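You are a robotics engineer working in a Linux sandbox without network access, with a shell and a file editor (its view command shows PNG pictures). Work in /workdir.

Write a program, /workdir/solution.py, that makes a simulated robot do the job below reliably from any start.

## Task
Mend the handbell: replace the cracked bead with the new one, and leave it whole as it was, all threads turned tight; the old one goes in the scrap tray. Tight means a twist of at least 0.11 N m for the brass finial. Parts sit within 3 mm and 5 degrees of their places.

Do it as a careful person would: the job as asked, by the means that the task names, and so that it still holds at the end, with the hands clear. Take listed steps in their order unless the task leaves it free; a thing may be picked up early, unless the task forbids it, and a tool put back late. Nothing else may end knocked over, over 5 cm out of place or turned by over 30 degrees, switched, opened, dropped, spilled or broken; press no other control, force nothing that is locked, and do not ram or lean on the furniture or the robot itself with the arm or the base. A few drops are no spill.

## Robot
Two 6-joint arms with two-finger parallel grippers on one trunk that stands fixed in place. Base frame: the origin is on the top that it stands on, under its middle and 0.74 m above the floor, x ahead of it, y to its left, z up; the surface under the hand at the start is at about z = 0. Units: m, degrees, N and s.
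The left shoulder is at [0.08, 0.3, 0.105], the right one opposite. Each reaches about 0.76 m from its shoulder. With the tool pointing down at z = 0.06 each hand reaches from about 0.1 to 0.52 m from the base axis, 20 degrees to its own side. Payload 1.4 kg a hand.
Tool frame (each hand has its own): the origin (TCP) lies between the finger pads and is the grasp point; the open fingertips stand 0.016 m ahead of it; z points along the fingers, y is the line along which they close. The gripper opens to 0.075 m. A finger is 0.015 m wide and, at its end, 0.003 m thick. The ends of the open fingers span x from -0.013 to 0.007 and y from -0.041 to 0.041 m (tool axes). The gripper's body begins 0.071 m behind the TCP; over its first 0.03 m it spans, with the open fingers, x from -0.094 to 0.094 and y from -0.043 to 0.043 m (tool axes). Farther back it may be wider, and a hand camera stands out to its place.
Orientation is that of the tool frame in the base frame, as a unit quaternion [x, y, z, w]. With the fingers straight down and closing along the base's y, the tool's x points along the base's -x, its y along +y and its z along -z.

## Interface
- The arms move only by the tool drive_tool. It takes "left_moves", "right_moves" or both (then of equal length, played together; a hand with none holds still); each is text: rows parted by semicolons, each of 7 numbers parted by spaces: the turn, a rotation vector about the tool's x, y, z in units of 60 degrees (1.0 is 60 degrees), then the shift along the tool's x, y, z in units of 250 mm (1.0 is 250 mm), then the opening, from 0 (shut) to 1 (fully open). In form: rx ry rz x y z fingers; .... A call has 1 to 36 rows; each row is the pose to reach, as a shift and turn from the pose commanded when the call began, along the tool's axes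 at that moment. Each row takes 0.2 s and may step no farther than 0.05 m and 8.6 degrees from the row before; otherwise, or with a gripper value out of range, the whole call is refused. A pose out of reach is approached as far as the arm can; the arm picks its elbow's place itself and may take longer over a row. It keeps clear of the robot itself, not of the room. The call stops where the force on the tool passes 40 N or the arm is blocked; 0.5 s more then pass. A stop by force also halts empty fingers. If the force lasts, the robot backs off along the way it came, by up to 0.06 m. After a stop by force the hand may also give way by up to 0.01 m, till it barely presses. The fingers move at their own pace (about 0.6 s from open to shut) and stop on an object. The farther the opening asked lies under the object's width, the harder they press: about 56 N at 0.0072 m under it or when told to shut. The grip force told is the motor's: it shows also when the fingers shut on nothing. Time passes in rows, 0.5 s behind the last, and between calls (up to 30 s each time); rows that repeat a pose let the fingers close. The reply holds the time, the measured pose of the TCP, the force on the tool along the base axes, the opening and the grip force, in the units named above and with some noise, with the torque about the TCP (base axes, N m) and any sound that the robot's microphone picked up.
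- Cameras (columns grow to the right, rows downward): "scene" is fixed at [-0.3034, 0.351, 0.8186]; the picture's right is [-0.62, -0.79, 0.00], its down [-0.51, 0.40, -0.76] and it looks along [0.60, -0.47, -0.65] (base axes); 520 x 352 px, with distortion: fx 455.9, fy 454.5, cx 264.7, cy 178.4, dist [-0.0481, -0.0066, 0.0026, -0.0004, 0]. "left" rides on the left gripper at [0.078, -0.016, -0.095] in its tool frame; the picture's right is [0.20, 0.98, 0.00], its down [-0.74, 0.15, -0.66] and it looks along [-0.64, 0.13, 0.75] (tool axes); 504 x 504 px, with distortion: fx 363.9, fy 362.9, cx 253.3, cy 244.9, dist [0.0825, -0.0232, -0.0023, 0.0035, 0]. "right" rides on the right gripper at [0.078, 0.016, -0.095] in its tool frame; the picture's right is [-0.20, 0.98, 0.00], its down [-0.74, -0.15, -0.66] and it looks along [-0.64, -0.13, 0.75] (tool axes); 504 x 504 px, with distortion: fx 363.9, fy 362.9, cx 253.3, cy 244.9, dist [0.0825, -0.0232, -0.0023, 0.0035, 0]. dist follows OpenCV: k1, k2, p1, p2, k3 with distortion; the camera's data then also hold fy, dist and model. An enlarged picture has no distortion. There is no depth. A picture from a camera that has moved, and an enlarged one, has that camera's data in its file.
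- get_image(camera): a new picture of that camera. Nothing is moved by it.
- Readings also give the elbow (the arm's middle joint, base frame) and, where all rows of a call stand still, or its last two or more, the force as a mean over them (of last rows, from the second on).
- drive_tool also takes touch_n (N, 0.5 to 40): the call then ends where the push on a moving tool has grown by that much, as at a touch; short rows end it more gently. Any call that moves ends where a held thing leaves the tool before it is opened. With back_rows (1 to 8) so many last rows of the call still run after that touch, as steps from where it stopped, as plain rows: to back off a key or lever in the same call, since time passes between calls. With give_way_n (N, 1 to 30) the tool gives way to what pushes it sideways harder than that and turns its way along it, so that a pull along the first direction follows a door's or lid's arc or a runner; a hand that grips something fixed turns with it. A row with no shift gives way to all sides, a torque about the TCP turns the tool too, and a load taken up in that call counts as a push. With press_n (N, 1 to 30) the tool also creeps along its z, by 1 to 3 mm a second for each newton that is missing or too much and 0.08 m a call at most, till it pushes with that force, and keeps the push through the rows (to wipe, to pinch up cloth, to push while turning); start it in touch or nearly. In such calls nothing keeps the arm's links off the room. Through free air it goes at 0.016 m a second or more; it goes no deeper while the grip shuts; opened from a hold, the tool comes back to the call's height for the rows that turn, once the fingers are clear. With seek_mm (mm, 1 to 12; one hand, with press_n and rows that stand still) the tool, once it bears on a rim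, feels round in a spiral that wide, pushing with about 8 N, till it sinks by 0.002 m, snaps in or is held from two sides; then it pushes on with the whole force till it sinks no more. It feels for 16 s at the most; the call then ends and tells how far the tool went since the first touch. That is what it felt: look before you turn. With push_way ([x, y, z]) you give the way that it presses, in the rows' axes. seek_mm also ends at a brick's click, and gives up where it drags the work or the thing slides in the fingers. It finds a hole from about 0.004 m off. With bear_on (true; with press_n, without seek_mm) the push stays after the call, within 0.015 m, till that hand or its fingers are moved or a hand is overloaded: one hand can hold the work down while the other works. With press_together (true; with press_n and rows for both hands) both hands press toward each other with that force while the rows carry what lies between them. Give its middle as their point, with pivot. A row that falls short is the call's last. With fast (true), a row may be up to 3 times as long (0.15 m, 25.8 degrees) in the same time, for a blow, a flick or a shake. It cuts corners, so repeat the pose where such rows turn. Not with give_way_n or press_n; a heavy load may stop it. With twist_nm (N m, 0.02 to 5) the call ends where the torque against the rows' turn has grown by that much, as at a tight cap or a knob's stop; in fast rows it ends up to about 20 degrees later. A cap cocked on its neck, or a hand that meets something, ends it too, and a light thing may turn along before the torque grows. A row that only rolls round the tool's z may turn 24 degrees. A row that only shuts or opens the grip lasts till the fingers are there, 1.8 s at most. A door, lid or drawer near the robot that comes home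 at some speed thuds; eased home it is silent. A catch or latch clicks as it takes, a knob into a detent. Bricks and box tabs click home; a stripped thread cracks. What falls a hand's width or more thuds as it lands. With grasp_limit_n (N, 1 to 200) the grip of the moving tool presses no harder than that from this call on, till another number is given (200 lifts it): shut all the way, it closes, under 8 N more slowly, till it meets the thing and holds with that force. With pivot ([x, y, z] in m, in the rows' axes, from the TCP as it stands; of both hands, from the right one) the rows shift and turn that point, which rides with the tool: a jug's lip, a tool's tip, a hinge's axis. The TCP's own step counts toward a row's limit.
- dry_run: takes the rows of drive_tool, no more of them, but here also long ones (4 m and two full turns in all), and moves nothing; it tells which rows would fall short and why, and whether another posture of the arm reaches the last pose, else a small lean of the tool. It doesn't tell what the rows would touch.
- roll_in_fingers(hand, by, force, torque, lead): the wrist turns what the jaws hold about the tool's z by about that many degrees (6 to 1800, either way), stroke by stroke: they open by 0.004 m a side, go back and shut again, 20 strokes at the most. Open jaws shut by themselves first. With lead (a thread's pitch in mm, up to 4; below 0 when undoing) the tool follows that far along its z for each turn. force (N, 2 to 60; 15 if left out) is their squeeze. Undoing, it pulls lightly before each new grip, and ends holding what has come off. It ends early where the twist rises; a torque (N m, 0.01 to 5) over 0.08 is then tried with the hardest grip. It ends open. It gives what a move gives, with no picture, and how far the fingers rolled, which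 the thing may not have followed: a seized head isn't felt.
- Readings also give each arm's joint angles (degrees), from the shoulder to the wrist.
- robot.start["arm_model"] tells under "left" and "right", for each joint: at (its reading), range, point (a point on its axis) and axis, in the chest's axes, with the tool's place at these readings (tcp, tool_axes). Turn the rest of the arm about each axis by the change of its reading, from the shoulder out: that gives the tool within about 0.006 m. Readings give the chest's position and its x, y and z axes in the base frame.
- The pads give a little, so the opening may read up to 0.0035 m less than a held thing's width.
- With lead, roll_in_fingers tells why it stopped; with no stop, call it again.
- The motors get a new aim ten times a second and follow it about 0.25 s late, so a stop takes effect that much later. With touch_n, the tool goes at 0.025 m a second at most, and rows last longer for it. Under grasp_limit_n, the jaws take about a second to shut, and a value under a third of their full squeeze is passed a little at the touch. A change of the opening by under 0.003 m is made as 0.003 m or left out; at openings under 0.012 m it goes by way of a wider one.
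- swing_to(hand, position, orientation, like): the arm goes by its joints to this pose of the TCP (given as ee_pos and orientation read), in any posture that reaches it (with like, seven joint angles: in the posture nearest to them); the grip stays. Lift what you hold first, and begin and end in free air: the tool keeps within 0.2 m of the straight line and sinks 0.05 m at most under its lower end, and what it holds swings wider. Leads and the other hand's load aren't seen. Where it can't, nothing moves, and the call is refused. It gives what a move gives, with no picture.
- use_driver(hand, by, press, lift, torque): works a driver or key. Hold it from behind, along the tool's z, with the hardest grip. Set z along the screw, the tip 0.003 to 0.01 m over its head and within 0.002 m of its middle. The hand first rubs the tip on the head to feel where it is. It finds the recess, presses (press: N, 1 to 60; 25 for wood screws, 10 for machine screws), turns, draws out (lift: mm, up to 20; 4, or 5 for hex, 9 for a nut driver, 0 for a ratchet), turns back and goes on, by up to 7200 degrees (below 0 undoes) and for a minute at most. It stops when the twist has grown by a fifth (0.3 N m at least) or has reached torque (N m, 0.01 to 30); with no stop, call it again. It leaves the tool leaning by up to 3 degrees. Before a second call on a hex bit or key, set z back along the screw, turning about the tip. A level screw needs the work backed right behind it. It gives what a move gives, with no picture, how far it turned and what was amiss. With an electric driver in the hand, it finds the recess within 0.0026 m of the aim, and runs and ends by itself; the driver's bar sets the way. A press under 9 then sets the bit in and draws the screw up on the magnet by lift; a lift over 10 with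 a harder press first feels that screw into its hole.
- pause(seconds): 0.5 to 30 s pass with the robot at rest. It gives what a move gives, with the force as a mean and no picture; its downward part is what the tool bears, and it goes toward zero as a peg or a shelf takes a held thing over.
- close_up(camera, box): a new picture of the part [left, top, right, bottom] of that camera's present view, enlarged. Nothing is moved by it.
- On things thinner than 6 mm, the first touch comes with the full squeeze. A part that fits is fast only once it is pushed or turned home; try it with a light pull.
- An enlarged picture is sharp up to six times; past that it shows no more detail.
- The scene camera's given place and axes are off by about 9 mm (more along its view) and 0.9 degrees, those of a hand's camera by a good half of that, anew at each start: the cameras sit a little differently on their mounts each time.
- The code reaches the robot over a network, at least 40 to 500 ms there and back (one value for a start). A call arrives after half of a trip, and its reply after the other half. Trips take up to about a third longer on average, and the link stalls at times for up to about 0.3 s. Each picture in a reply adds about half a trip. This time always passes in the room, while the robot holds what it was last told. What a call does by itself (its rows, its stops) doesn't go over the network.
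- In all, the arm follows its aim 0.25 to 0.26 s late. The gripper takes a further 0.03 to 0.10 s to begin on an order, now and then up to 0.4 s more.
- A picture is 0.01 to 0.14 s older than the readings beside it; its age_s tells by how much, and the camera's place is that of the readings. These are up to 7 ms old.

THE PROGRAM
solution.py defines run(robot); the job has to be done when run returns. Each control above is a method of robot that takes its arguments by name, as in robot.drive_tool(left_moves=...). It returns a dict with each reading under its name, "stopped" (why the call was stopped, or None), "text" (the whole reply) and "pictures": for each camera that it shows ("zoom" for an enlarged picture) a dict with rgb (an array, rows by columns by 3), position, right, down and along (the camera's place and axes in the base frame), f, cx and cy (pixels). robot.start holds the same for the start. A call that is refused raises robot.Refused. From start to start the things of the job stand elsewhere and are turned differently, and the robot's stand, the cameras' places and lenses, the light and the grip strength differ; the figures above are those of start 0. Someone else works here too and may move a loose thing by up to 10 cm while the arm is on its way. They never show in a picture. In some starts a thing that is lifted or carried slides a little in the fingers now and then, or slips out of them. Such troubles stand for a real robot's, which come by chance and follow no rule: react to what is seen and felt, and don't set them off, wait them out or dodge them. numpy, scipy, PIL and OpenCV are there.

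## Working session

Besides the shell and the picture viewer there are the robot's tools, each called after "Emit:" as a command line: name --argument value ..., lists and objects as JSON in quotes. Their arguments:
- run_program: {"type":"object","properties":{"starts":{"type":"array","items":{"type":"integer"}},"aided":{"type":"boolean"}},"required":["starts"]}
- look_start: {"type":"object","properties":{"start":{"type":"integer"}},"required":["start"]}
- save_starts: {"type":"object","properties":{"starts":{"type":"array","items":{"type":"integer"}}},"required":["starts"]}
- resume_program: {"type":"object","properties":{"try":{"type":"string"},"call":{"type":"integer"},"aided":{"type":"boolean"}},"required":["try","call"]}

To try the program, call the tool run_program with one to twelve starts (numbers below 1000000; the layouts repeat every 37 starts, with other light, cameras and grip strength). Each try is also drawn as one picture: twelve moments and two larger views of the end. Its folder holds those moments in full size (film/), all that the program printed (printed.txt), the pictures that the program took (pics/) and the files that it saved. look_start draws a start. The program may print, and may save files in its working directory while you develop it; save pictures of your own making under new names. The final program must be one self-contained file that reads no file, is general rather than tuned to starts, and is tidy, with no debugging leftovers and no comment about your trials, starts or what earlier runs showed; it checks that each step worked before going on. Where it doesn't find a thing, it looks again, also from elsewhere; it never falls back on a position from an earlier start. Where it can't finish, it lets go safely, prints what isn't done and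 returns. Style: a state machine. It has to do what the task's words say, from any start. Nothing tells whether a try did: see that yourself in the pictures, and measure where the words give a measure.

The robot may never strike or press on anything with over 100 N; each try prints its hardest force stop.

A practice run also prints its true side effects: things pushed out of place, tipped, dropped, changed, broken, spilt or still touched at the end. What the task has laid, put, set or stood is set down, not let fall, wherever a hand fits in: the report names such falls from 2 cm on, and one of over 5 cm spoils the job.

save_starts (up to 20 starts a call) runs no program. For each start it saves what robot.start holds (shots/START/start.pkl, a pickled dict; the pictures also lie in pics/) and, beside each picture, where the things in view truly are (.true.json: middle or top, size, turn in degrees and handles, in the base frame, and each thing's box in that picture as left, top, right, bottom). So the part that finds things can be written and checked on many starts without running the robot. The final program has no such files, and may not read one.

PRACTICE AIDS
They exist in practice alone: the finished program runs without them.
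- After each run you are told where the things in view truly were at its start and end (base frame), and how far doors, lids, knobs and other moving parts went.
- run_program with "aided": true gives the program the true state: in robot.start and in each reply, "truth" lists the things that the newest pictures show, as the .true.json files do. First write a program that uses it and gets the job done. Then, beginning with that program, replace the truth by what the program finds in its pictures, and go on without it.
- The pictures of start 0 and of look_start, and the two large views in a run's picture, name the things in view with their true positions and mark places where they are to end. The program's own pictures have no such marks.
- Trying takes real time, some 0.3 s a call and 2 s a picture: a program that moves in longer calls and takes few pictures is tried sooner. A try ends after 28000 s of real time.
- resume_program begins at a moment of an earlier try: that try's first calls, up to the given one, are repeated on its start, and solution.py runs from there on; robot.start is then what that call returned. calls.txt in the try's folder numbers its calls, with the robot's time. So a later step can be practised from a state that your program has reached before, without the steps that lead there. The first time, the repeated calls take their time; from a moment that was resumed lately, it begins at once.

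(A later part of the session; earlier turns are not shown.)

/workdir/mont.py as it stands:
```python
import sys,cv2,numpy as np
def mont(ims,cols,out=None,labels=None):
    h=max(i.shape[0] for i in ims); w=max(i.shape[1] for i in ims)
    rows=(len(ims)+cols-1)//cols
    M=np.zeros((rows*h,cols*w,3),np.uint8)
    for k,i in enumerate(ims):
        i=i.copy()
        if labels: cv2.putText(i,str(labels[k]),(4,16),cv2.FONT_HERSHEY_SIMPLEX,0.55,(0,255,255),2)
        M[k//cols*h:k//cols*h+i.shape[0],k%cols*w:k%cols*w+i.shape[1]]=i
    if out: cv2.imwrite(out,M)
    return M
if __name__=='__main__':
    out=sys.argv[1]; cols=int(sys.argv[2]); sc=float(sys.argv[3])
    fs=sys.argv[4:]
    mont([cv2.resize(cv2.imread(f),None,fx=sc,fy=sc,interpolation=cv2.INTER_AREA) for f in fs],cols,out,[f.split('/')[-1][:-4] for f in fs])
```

View /workdir/m83.png

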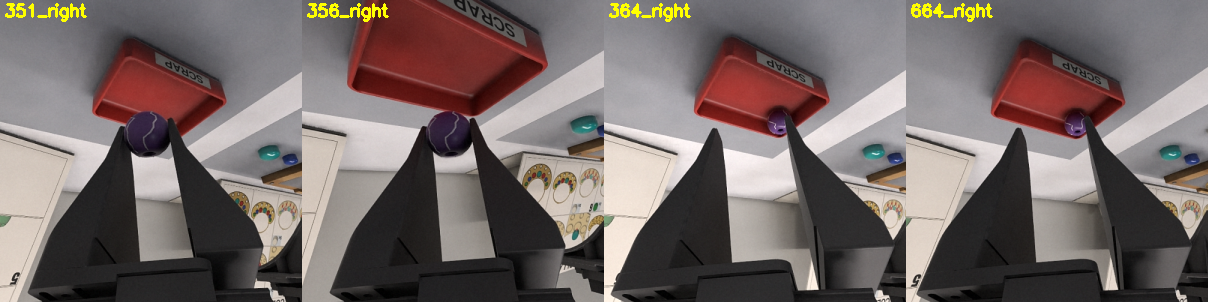

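View /workdir/m75.png

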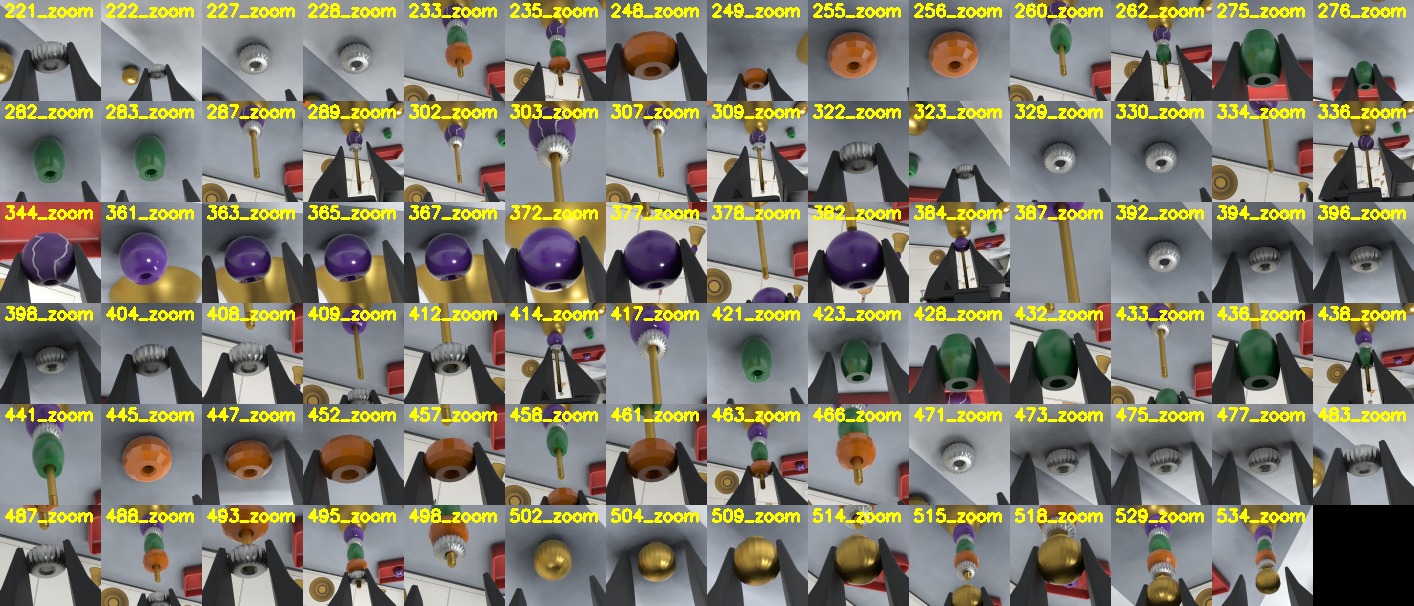

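Emit:
run_program --starts '[37003,37004,37006,37008,37011,37012,37013,37015,37016,37017,37018,37019]'

```text
start 37003: the program ran to its end; ended at 976 s after 730 calls; force stops 0; side effects: none; picture: runs/052_start37003/film.png
truly, at the start (base frame, m): brass bell middle [0.337, -0.097, 0.077], turned -151.0 degrees; new bead middle [0.308, -0.19, 0.012], turned -121.0 degrees; silver fluted bead middle [0.337, -0.097, 0.091], turned -151.0 degrees; green barrel bead middle [0.337, -0.097, 0.108], turned -151.0 degrees; orange faceted bead middle [0.337, -0.097, 0.128], turned -151.0 degrees; silver fluted bead middle [0.337, -0.097, 0.141], turned -151.0 degrees; brass finial middle [0.337, -0.097, 0.158], turned -151.0 degrees; cracked bead middle [0.337, -0.097, 0.074], turned -151.0 degrees; scrap top [0.285, 0.037, 0.004], turned 43.0 degrees; teal stone middle [0.37, 0.395, 0.009], turned -90.0 degrees; pink bead stock jar middle [0.63, -0.46, 0.054], turned -81.0 degrees; scrap tray middle [0.285, 0.037, 0.012], turned 43.0 degrees; leaflet middle [0.598, 0.046, 0.133], turned -91.0 degrees; leaflet middle [0.594, 0.64, 0.133], turned -90.0 degrees
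truly, at the end (base frame, m): brass bell middle [0.328, -0.102, 0.077], turned -154.0 degrees; new bead middle [0.328, -0.101, 0.074], turned -96.0 degrees; silver fluted bead middle [0.328, -0.102, 0.091], turned -158.0 degrees; green barrel bead middle [0.328, -0.102, 0.108], turned -156.0 degrees; orange faceted bead middle [0.328, -0.102, 0.128], turned -161.0 degrees; silver fluted bead middle [0.328, -0.102, 0.141], turned -157.0 degrees; brass finial middle [0.328, -0.102, 0.158], turned 81.0 degrees; cracked bead middle [0.286, 0.04, 0.016], turned -135.0 degrees; scrap top [0.285, 0.037, 0.004], turned 43.0 degrees; teal stone middle [0.37, 0.395, 0.009], turned -90.0 degrees; scrap tray middle [0.285, 0.037, 0.012], turned 43.0 degrees; leaflet middle [0.598, 0.046, 0.133], turned -91.0 degrees; pink bead stock jar middle [0.63, -0.46, 0.054], turned -81.0 degrees; leaflet middle [0.594, 0.64, 0.133], turned -90.0 degrees
Recovering: the right arm was stopped (stopped in row 5 (right hand): the held thing left the tool; the commanded pose is now the measured one).
Recovering: the finial is not as it was.
Recovering: the finial is not as it was.
Recovering: the finial is not as it was.
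The bell is mended. The finial was turned tight with 0.22 N m.

start 37004: the program ran to its end; ended at 1226 s after 769 calls; force stops 0; side effects: none; picture: runs/052_start37004/film.png
truly, at the start (base frame, m): brass bell middle [0.319, -0.358, 0.077], turned -107.0 degrees; new bead middle [0.237, -0.369, 0.012], turned -58.0 degrees; silver fluted bead middle [0.319, -0.358, 0.091], turned -107.0 degrees; green barrel bead middle [0.319, -0.358, 0.108], turned -107.0 degrees; orange faceted bead middle [0.319, -0.358, 0.128], turned -107.0 degrees; silver fluted bead middle [0.319, -0.358, 0.141], turned -107.0 degrees; brass finial middle [0.319, -0.358, 0.158], turned -107.0 degrees; cracked bead middle [0.319, -0.358, 0.074], turned -107.0 degrees; scrap top [0.311, -0.165, 0.004], turned -172.0 degrees; teal stone middle [0.37, 0.295, 0.009], turned -90.0 degrees; leaflet middle [0.519, -0.244, 0.133], turned -82.0 degrees; blue stone middle [0.37, 0.355, 0.008], turned -90.0 degrees; scrap tray middle [0.311, -0.165, 0.012], turned -172.0 degrees; leaflet middle [0.594, 0.54, 0.133], turned -90.0 degrees; pink bead stock jar middle [0.63, -0.56, 0.054], turned -81.0 degrees
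truly, at the end (base frame, m): brass bell middle [0.306, -0.353, 0.077], turned -108.0 degrees; new bead middle [0.306, -0.353, 0.074], turned -23.0 degrees; silver fluted bead middle [0.305, -0.353, 0.091], turned -112.0 degrees; green barrel bead middle [0.305, -0.353, 0.108], turned -112.0 degrees; orange faceted bead middle [0.305, -0.353, 0.128], turned -120.0 degrees; silver fluted bead middle [0.305, -0.353, 0.141], turned -106.0 degrees; brass finial middle [0.306, -0.353, 0.158], turned -93.0 degrees; cracked bead middle [0.317, -0.161, 0.016], turned -69.0 degrees; scrap top [0.311, -0.165, 0.004], turned -173.0 degrees; teal stone middle [0.37, 0.295, 0.009], turned -90.0 degrees; blue stone middle [0.37, 0.355, 0.008], turned -90.0 degrees; scrap tray middle [0.311, -0.165, 0.012], turned -173.0 degrees; leaflet middle [0.519, -0.244, 0.133], turned -82.0 degrees; leaflet middle [0.594, 0.54, 0.133], turned -90.0 degrees
Recovering: the new bead is not seen on the rod.
The bell is mended. The finial was turned tight with 0.23 N m.

start 37006: the program ran to its end; ended at 812 s after 614 calls; force stops 0; side effects: none; picture: runs/052_start37006/film.png
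truly, at the start (base frame, m): brass bell middle [0.242, -0.097, 0.077], turned -57.0 degrees; new bead middle [0.224, -0.218, 0.012], turned -80.0 degrees; silver fluted bead middle [0.242, -0.097, 0.091], turned -57.0 degrees; green barrel bead middle [0.242, -0.097, 0.108], turned -57.0 degrees; orange faceted bead middle [0.242, -0.097, 0.128], turned -57.0 degrees; silver fluted bead middle [0.242, -0.097, 0.141], turned -57.0 degrees; brass finial middle [0.242, -0.097, 0.158], turned -57.0 degrees; cracked bead middle [0.242, -0.097, 0.074], turned -57.0 degrees; scrap tray middle [0.24, 0.16, 0.012], turned -90.0 degrees; leaflet middle [0.452, -0.106, 0.133], turned -80.0 degrees; pink bead stock jar middle [0.53, -0.46, 0.054], turned -81.0 degrees; leaflet middle [0.494, 0.64, 0.133], turned -90.0 degrees
truly, at the end (base frame, m): brass bell middle [0.237, -0.102, 0.077], turned -61.0 degrees; new bead middle [0.237, -0.103, 0.074], turned -46.0 degrees; silver fluted bead middle [0.236, -0.103, 0.091], turned -62.0 degrees; green barrel bead middle [0.236, -0.103, 0.108], turned -64.0 degrees; orange faceted bead middle [0.236, -0.103, 0.128], turned -64.0 degrees; silver fluted bead middle [0.237, -0.102, 0.141], turned -66.0 degrees; brass finial middle [0.237, -0.102, 0.158], turned 0.0 degrees; cracked bead middle [0.242, 0.162, 0.016], turned -40.0 degrees; scrap tray middle [0.24, 0.16, 0.012], turned -90.0 degrees; leaflet middle [0.452, -0.106, 0.133], turned -80.0 degrees; pink bead stock jar middle [0.53, -0.46, 0.054], turned -81.0 degrees; leaflet middle [0.494, 0.64, 0.133], turned -90.0 degrees
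The bell is mended. The finial was turned tight with 0.25 N m.

start 37008: the program ran to its end; ended at 806 s after 688 calls; force stops 0; side effects: none; picture: runs/052_start37008/film.png
truly, at the start (base frame, m): brass bell middle [0.165, -0.074, 0.077], turned -73.0 degrees; new bead middle [0.237, -0.087, 0.012], turned -56.0 degrees; silver fluted bead middle [0.165, -0.074, 0.091], turned -73.0 degrees; green barrel bead middle [0.165, -0.074, 0.108], turned -73.0 degrees; orange faceted bead middle [0.165, -0.074, 0.128], turned -73.0 degrees; silver fluted bead middle [0.165, -0.074, 0.141], turned -73.0 degrees; brass finial middle [0.165, -0.074, 0.158], turned -73.0 degrees; cracked bead middle [0.165, -0.074, 0.074], turned -73.0 degrees; teal stone middle [0.37, 0.345, 0.009], turned -90.0 degrees; white stone middle [0.305, 0.345, 0.007], turned -90.0 degrees; blue stone middle [0.37, 0.405, 0.008], turned -90.0 degrees; leaflet middle [0.546, -0.168, 0.133], turned -94.0 degrees; scrap tray middle [0.34, 0.11, 0.012], turned -90.0 degrees; pink bead stock jar middle [0.63, -0.51, 0.054], turned -81.0 degrees; leaflet middle [0.594, 0.59, 0.133], turned -90.0 degrees
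truly, at the end (base frame, m): brass bell middle [0.162, -0.075, 0.077], turned -77.0 degrees; new bead middle [0.162, -0.075, 0.074], turned -44.0 degrees; silver fluted bead middle [0.161, -0.075, 0.091], turned -78.0 degrees; green barrel bead middle [0.162, -0.075, 0.108], turned -79.0 degrees; orange faceted bead middle [0.162, -0.075, 0.128], turned -80.0 degrees; silver fluted bead middle [0.162, -0.075, 0.141], turned -77.0 degrees; brass finial middle [0.162, -0.075, 0.158], turned -8.0 degrees; cracked bead middle [0.344, 0.108, 0.016], turned -81.0 degrees; scrap top [0.34, 0.11, 0.004], turned -90.0 degrees; teal stone middle [0.37, 0.345, 0.009], turned -90.0 degrees; white stone middle [0.305, 0.345, 0.007], turned -90.0 degrees; blue stone middle [0.37, 0.405, 0.008], turned -90.0 degrees; scrap tray middle [0.34, 0.11, 0.012], turned -90.0 degrees; leaflet middle [0.546, -0.168, 0.133], turned -94.0 degrees; leaflet middle [0.594, 0.59, 0.133], turned -90.0 degrees; pink bead stock jar middle [0.63, -0.51, 0.054], turned -81.0 degrees
Recovering: the lower silver bead is not seen on the rod.
The bell is mended. The finial was turned tight with 0.27 N m.

start 37011: the program ran to its end; ended at 952 s after 658 calls; force stops 0; side effects: none; picture: runs/052_start37011/film.png
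truly, at the start (base frame, m): brass bell middle [0.309, -0.102, 0.077], turned -76.0 degrees; new bead middle [0.312, -0.213, 0.012], turned -53.0 degrees; silver fluted bead middle [0.309, -0.102, 0.091], turned -76.0 degrees; green barrel bead middle [0.309, -0.102, 0.108], turned -76.0 degrees; orange faceted bead middle [0.309, -0.102, 0.128], turned -76.0 degrees; silver fluted bead middle [0.309, -0.102, 0.141], turned -76.0 degrees; brass finial middle [0.309, -0.102, 0.158], turned -76.0 degrees; cracked bead middle [0.309, -0.102, 0.074], turned -76.0 degrees; scrap top [0.231, 0.042, 0.004], turned 74.0 degrees; teal stone middle [0.32, 0.395, 0.009], turned -90.0 degrees; pink bead stock jar middle [0.58, -0.46, 0.054], turned -81.0 degrees; leaflet middle [0.516, -0.027, 0.133], turned -87.0 degrees; scrap tray middle [0.231, 0.042, 0.012], turned 74.0 degrees; leaflet middle [0.544, 0.64, 0.133], turned -90.0 degrees
truly, at the end (base frame, m): brass bell middle [0.302, -0.107, 0.077], turned -80.0 degrees; new bead middle [0.302, -0.108, 0.074], turned -36.0 degrees; silver fluted bead middle [0.302, -0.107, 0.091], turned -82.0 degrees; green barrel bead middle [0.302, -0.107, 0.108], turned -83.0 degrees; orange faceted bead middle [0.302, -0.107, 0.128], turned -84.0 degrees; silver fluted bead middle [0.302, -0.107, 0.141], turned -87.0 degrees; brass finial middle [0.302, -0.107, 0.158], turned -31.0 degrees; cracked bead middle [0.235, 0.047, 0.016], turned -53.0 degrees; scrap top [0.231, 0.042, 0.004], turned 74.0 degrees; teal stone middle [0.32, 0.395, 0.009], turned -90.0 degrees; scrap tray middle [0.231, 0.042, 0.012], turned 74.0 degrees; leaflet middle [0.516, -0.027, 0.133], turned -87.0 degrees; pink bead stock jar middle [0.58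, -0.46, 0.054], turned -81.0 degrees; leaflet middle [0.544, 0.64, 0.133], turned -90.0 degrees
The bell is mended. The finial was turned tight with 0.20 N m.

start 37012: the program ran to its end; ended at 809 s after 628 calls; force stops 0; side effects: none; picture: runs/052_start37012/film.png
truly, at the start (base frame, m): brass bell middle [0.267, -0.19, 0.077], turned -112.0 degrees; new bead middle [0.241, -0.372, 0.012], turned -69.0 degrees; silver fluted bead middle [0.267, -0.19, 0.091], turned -112.0 degrees; green barrel bead middle [0.267, -0.19, 0.108], turned -112.0 degrees; orange faceted bead middle [0.267, -0.19, 0.128], turned -112.0 degrees; silver fluted bead middle [0.267, -0.19, 0.141], turned -112.0 degrees; brass finial middle [0.267, -0.19, 0.158], turned -112.0 degrees; cracked bead middle [0.267, -0.19, 0.074], turned -112.0 degrees; scrap top [0.29, 0.01, 0.004], turned -90.0 degrees; leaflet middle [0.429, -0.312, 0.133], turned -90.0 degrees; leaflet middle [0.544, 0.49, 0.133], turned -90.0 degrees; scrap tray middle [0.29, 0.01, 0.012], turned -90.0 degrees
truly, at the end (base frame, m): brass bell middle [0.265, -0.191, 0.077], turned -116.0 degrees; new bead middle [0.265, -0.191, 0.074], turned -9.0 degrees; silver fluted bead middle [0.265, -0.191, 0.091], turned -117.0 degrees; green barrel bead middle [0.265, -0.191, 0.108], turned -116.0 degrees; orange faceted bead middle [0.265, -0.191, 0.128], turned -114.0 degrees; silver fluted bead middle [0.265, -0.191, 0.141], turned -111.0 degrees; brass finial middle [0.265, -0.191, 0.158], turned -61.0 degrees; cracked bead middle [0.294, 0.011, 0.016], turned -86.0 degrees; scrap top [0.29, 0.01, 0.004], turned -90.0 degrees; leaflet middle [0.429, -0.312, 0.133], turned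 -90.0 degrees; leaflet middle [0.544, 0.49, 0.133], turned -90.0 degrees; scrap tray middle [0.29, 0.01, 0.012], turned -90.0 degrees
Recovering: the new bead is not as it was.
Recovering: the finial is not where it was.
The bell is mended. The finial was turned tight with 0.20 N m.

start 37013: the program ran to its end; ended at 812 s after 670 calls; force stops 0; side effects: none; picture: runs/052_start37013/film.png
truly, at the start (base frame, m): brass bell middle [0.357, -0.206, 0.077], turned -87.0 degrees; new bead middle [0.412, -0.276, 0.012], turned -72.0 degrees; silver fluted bead middle [0.357, -0.206, 0.091], turned -87.0 degrees; green barrel bead middle [0.357, -0.206, 0.108], turned -87.0 degrees; orange faceted bead middle [0.357, -0.206, 0.128], turned -87.0 degrees; silver fluted bead middle [0.357, -0.206, 0.141], turned -87.0 degrees; brass finial middle [0.357, -0.206, 0.158], turned -87.0 degrees; cracked bead middle [0.357, -0.206, 0.074], turned -87.0 degrees; scrap top [0.213, -0.079, 0.004], turned 72.0 degrees; blue stone middle [0.32, 0.355, 0.008], turned -90.0 degrees; leaflet middle [0.551, -0.135, 0.133], turned -89.0 degrees; leaflet middle [0.544, 0.54, 0.133], turned -90.0 degrees; scrap tray middle [0.213, -0.079, 0.012], turned 72.0 degrees; pink bead stock jar middle [0.58, -0.56, 0.054], turned -81.0 degrees
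truly, at the end (base frame, m): brass bell middle [0.351, -0.21, 0.077], turned -93.0 degrees; new bead middle [0.351, -0.21, 0.074], turned -63.0 degrees; silver fluted bead middle [0.351, -0.21, 0.091], turned -90.0 degrees; green barrel bead middle [0.351, -0.21, 0.108], turned -93.0 degrees; orange faceted bead middle [0.351, -0.209, 0.128], turned -94.0 degrees; silver fluted bead middle [0.351, -0.209, 0.141], turned -95.0 degrees; brass finial middle [0.351, -0.21, 0.158], turned -36.0 degrees; cracked bead middle [0.223, -0.07, 0.016], turned -47.0 degrees; scrap top [0.213, -0.079, 0.004], turned 72.0 degrees; teal stone middle [0.32, 0.295, 0.009], turned -90.0 degrees; blue stone middle [0.32, 0.355, 0.008], turned -90.0 degrees; scrap tray middle [0.213, -0.079, 0.012], turned 72.0 degrees; red stone middle [0.19, 0.295, 0.009], turned -90.0 degrees; white stone middle [0.19, 0.355, 0.007], turned -90.0 degrees; leaflet middle [0.544, 0.54, 0.133], turned -90.0 degrees; gilt collar middle [0.283, 0.54, 0.019], turned -90.0 degrees
The bell is mended. The finial was turned tight with 0.20 N m.

start 37015: the program ran to its end; ended at 964 s after 639 calls; force stops 0; side effects: none; picture: runs/052_start37015/film.png
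truly, at the start (base frame, m): brass bell middle [0.314, -0.095, 0.077], turned 178.0 degrees; new bead middle [0.3, -0.19, 0.012], turned -123.0 degrees; green barrel bead middle [0.314, -0.095, 0.108], turned 178.0 degrees; orange faceted bead middle [0.314, -0.095, 0.128], turned 178.0 degrees; brass finial middle [0.314, -0.095, 0.158], turned 178.0 degrees; cracked bead middle [0.314, -0.095, 0.074], turned 178.0 degrees; scrap top [0.33, 0.093, 0.004], turned 64.0 degrees; teal stone middle [0.42, 0.445, 0.009], turned -90.0 degrees; blue stone middle [0.42, 0.505, 0.008], turned -90.0 degrees; scrap tray middle [0.33, 0.093, 0.012], turned 64.0 degrees; white stone middle [0.29, 0.505, 0.007], turned -90.0 degrees; leaflet middle [0.564, -0.088, 0.133], turned -98.0 degrees; pink bead stock jar middle [0.68, -0.41, 0.054], turned -81.0 degrees; gilt collar middle [0.383, 0.69, 0.019], turned -90.0 degrees
truly, at the end (base frame, m): brass bell middle [0.306, -0.1, 0.077], turned 174.0 degrees; new bead middle [0.305, -0.1, 0.074], turned -97.0 degrees; silver fluted bead middle [0.305, -0.1, 0.091], turned 173.0 degrees; green barrel bead middle [0.306, -0.1, 0.108], turned 165.0 degrees; orange faceted bead middle [0.306, -0.1, 0.128], turned 168.0 degrees; silver fluted bead middle [0.306, -0.1, 0.141], turned 156.0 degrees; brass finial middle [0.306, -0.1, 0.158], turned -125.0 degrees; cracked bead middle [0.333, 0.095, 0.016], turned -165.0 degrees; scrap top [0.33, 0.093, 0.004], turned 64.0 degrees; teal stone middle [0.42, 0.445, 0.009], turned -90.0 degrees; blue stone middle [0.42, 0.505, 0.008], turned -90.0 degrees; scrap tray middle [0.33, 0.093, 0.012], turned 64.0 degrees; white stone middle [0.29, 0.505, 0.007], turned -90.0 degrees;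 leaflet middle [0.564, -0.088, 0.133], turned -98.0 degrees; gilt collar middle [0.383, 0.69, 0.019], turned -90.0 degrees; pink bead stock jar middle [0.68, -0.41, 0.054], turned -81.0 degrees
The bell is mended. The finial was turned tight with 0.24 N m.

start 37016: the program ran to its end; ended at 1030 s after 801 calls; force stops 0; side effects: none; picture: runs/052_start37016/film.png
truly, at the start (base frame, m): brass bell middle [0.31, -0.081, 0.077], turned -69.0 degrees; scrap top [0.373, 0.099, 0.004], turned 74.0 degrees; teal stone middle [0.42, 0.445, 0.009], turned -90.0 degrees; white stone middle [0.355, 0.445, 0.007], turned -90.0 degrees; scrap tray middle [0.373, 0.099, 0.012], turned 74.0 degrees; leaflet middle [0.574, 0.108, 0.133], turned -87.0 degrees; pink bead stock jar middle [0.68, -0.41, 0.054], turned -81.0 degrees; gilt collar middle [0.383, 0.69, 0.019], turned -90.0 degrees
truly, at the end (base frame, m): brass bell middle [0.3, -0.094, 0.077], turned -73.0 degrees; green barrel bead middle [0.3, -0.094, 0.108], turned -67.0 degrees; orange faceted bead middle [0.3, -0.094, 0.128], turned -68.0 degrees; silver fluted bead middle [0.3, -0.094, 0.141], turned -72.0 degrees; brass finial middle [0.3, -0.094, 0.158], turned -79.0 degrees; scrap top [0.373, 0.099, 0.004], turned 74.0 degrees; teal stone middle [0.42, 0.445, 0.009], turned -90.0 degrees; white stone middle [0.355, 0.445, 0.007], turned -90.0 degrees; scrap tray middle [0.373, 0.099, 0.012], turned 74.0 degrees; leaflet middle [0.574, 0.108, 0.133], turned -87.0 degrees; gilt collar middle [0.383, 0.69, 0.019], turned -90.0 degrees; pink bead stock jar middle [0.68, -0.41, 0.054], turned -81.0 degrees
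Recovering: the right arm was stopped (stopped in row 5 (right hand): the held thing left the tool; the commanded pose is now the measured one).
Recovering: the right arm was stopped (stopped in row 7 (right hand): the held thing left the tool; the commanded pose is now the measured one).
Recovering: the right arm was stopped (stopped in row 6 (right hand): the held thing left the tool; the commanded pose is now the measured one).
The bell is mended. The finial was turned tight with 0.19 N m.

start 37017: the program ran to its end; ended at 940 s after 633 calls; force stops 0; side effects: none; picture: runs/052_start37017/film.png
truly, at the start (base frame, m): brass bell middle [0.306, -0.084, 0.077], turned -76.0 degrees; silver fluted bead middle [0.306, -0.084, 0.091], turned -76.0 degrees; green barrel bead middle [0.306, -0.084, 0.108], turned -76.0 degrees; orange faceted bead middle [0.306, -0.084, 0.128], turned -76.0 degrees; silver fluted bead middle [0.306, -0.084, 0.141], turned -76.0 degrees; brass finial middle [0.306, -0.084, 0.158], turned -76.0 degrees; cracked bead middle [0.306, -0.084, 0.074], turned -76.0 degrees; scrap top [0.276, 0.044, 0.004], turned 149.0 degrees; teal stone middle [0.37, 0.395, 0.009], turned -90.0 degrees; white stone middle [0.305, 0.395, 0.007], turned -90.0 degrees; blue stone middle [0.37, 0.455, 0.008], turned -90.0 degrees; red stone middle [0.305, 0.455, 0.009], turned -90.0 degrees; red stone middle [0.24, 0.395, 0.009], turned -90.0 degrees; white stone middle [0.24, 0.455, 0.007], turned -90.0 degrees; leaflet middle [0.539, 0.059, 0.133], turned -78.0 degrees; pink bead stock jar middle [0.63, -0.46, 0.054], turned -81.0 degrees
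truly, at the end (base frame, m): brass bell middle [0.301, -0.086, 0.077], turned -79.0 degrees; new bead middle [0.301, -0.086, 0.074], turned -110.0 degrees; silver fluted bead middle [0.301, -0.086, 0.091], turned -83.0 degrees; green barrel bead middle [0.301, -0.086, 0.108], turned -79.0 degrees; orange faceted bead middle [0.301, -0.086, 0.128], turned -81.0 degrees; silver fluted bead middle [0.301, -0.086, 0.141], turned -80.0 degrees; brass finial middle [0.301, -0.086, 0.158], turned -53.0 degrees; cracked bead middle [0.282, 0.048, 0.016], turned -61.0 degrees; scrap top [0.276, 0.044, 0.004], turned 148.0 degrees; teal stone middle [0.37, 0.395, 0.009], turned -90.0 degrees; white stone middle [0.305, 0.395, 0.007], turned -90.0 degrees; blue stone middle [0.37, 0.455, 0.008], turned -90.0 degrees; red stone middle [0.305, 0.455, 0.009], turned -90.0 degrees; red stone middle [0.24, 0.395, 0.009], turned -90.0 degrees; white stone middle [0.24, 0.455, 0.007], turned -90.0 degrees; leaflet middle [0.539, 0.059, 0.133], turned -78.0 degrees
The bell is mended. The finial was turned tight with 0.28 N m.

start 37018: the program ran to its end; ended at 937 s after 582 calls; force stops 0; side effects: none; picture: runs/052_start37018/film.png
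truly, at the start (base frame, m): brass bell middle [0.197, -0.035, 0.077], turned -126.0 degrees; new bead middle [0.306, -0.193, 0.012], turned -70.0 degrees; silver fluted bead middle [0.197, -0.035, 0.091], turned -126.0 degrees; green barrel bead middle [0.197, -0.035, 0.108], turned -126.0 degrees; orange faceted bead middle [0.197, -0.035, 0.128], turned -126.0 degrees; silver fluted bead middle [0.197, -0.035, 0.141], turned -126.0 degrees; brass finial middle [0.197, -0.035, 0.158], turned -126.0 degrees; cracked bead middle [0.197, -0.035, 0.074], turned -126.0 degrees; scrap top [0.34, 0.06, 0.004], turned -90.0 degrees; teal stone middle [0.37, 0.295, 0.009], turned -90.0 degrees; blue stone middle [0.37, 0.355, 0.008], turned -90.0 degrees; white stone middle [0.305, 0.295, 0.007], turned -90.0 degrees; red stone middle [0.305, 0.355, 0.009], turned -90.0 degrees; red stone middle [0.24, 0.295, 0.009], turned -90.0 degrees; leaflet middle [0.573, -0.117, 0.133], turned -81.0 degrees; scrap tray middle [0.34, 0.06, 0.012], turned -90.0 degrees
truly, at the end (base frame, m): brass bell middle [0.193, -0.041, 0.077], turned -134.0 degrees; new bead middle [0.193, -0.042, 0.074], turned -21.0 degrees; silver fluted bead middle [0.193, -0.042, 0.091], turned -137.0 degrees; green barrel bead middle [0.193, -0.042, 0.108], turned -137.0 degrees; orange faceted bead middle [0.193, -0.042, 0.128], turned -136.0 degrees; silver fluted bead middle [0.193, -0.042, 0.141], turned -137.0 degrees; brass finial middle [0.193, -0.041, 0.158], turned -80.0 degrees; cracked bead middle [0.342, 0.059, 0.016], turned -140.0 degrees; scrap top [0.34, 0.06, 0.004], turned -90.0 degrees; teal stone middle [0.37, 0.295, 0.009], turned -90.0 degrees; blue stone middle [0.37,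 0.355, 0.008], turned -90.0 degrees; white stone middle [0.305, 0.295, 0.007], turned -90.0 degrees; red stone middle [0.305, 0.355, 0.009], turned -90.0 degrees; red stone middle [0.24, 0.295, 0.009], turned -90.0 degrees; scrap tray middle [0.34, 0.06, 0.012], turned -90.0 degrees; gilt collar middle [0.333, 0.54, 0.019], turned -90.0 degrees
The bell is mended. The finial was turned tight with 0.26 N m.

start 37019: the program ran to its end; ended at 810 s after 611 calls; force stops 0; side effects: none; picture: runs/052_start37019/film.png
truly, at the start (base frame, m): brass bell middle [0.251, -0.084, 0.077], turned -123.0 degrees; new bead middle [0.195, -0.042, 0.012], turned -84.0 degrees; silver fluted bead middle [0.251, -0.084, 0.091], turned -123.0 degrees; green barrel bead middle [0.251, -0.084, 0.108], turned -123.0 degrees; orange faceted bead middle [0.251, -0.084, 0.128], turned -123.0 degrees; silver fluted bead middle [0.251, -0.084, 0.141], turned -123.0 degrees; brass finial middle [0.251, -0.084, 0.158], turned -123.0 degrees; cracked bead middle [0.251, -0.084, 0.074], turned -123.0 degrees; pink bead stock jar middle [0.63, -0.36, 0.054], turned -81.0 degrees; leaflet middle [0.526, 0.034, 0.133], turned -94.0 degrees; scrap tray middle [0.34, 0.037, 0.012], turned -6.0 degrees
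truly, at the end (base frame, m): brass bell middle [0.246, -0.095, 0.077], turned -127.0 degrees; new bead middle [0.246, -0.095, 0.074], turned -118.0 degrees; silver fluted bead middle [0.246, -0.095, 0.091], turned -132.0 degrees; green barrel bead middle [0.246, -0.095, 0.108], turned -131.0 degrees; orange faceted bead middle [0.246, -0.095, 0.128], turned -128.0 degrees; silver fluted bead middle [0.246, -0.095, 0.141], turned -129.0 degrees; brass finial middle [0.246, -0.095, 0.158], turned -53.0 degrees; scrap top [0.34, 0.037, 0.004], turned -6.0 degrees; leaflet middle [0.526, 0.034, 0.133], turned -94.0 degrees; scrap tray middle [0.34, 0.037, 0.012], turned -6.0 degrees; pink bead stock jar middle [0.63, -0.36, 0.054], turned -81.0 degrees
The bell is mended. The finial was turned tight with 0.18 N m.
```

```bash
cd /workdir && cmp solution.py final_050.py && echo same && A=runs/052_start37016/pics B=runs/052_start37019/pics && python mont.py mA.png 4 0.62 $(ls $A/*right.png | tail -1) $(ls $A/*zoom.png | tail -2 | head -1) $(ls $B/*right.png | tail -1) $(ls $B/*zoom.png | tail -2 | head -1) && python mont.py mB.png 16 0.17 $(ls $A/*zoom.png | awk -F/ '{n=substr($NF,1,3)+0; if(n>200 && n<790) print}' | head -128)
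```

```text
same
```

View /workdir/mA.png

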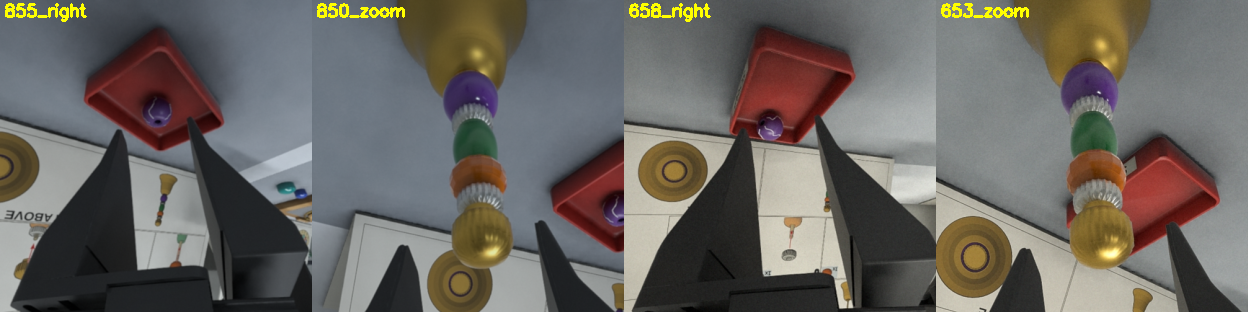

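View /workdir/mB.png

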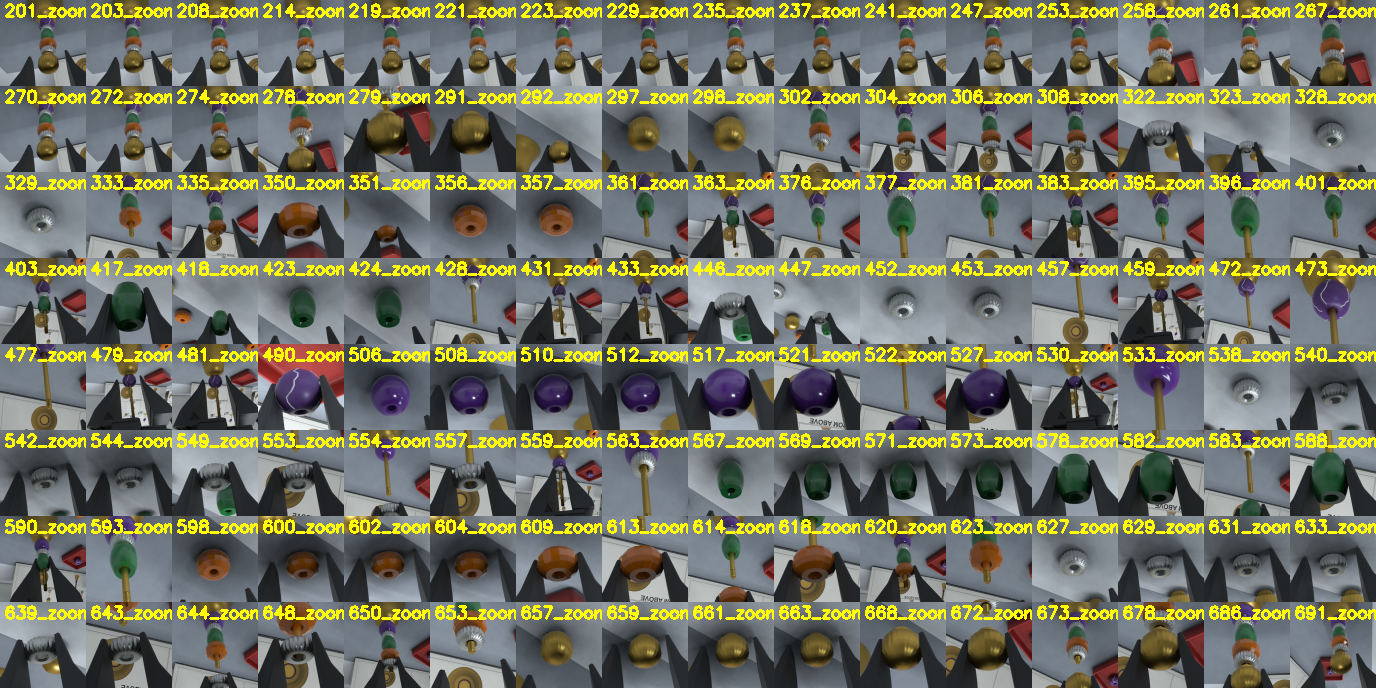

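```bash
cd /workdir && A=runs/052_start37003/pics && python mont.py mB.png 16 0.17 $(ls $A/*zoom.png | awk -F/ '{n=substr($NF,1,3)+0; if(n>195 && n<690) print}' | head -128)
```

```text
(no output)
```

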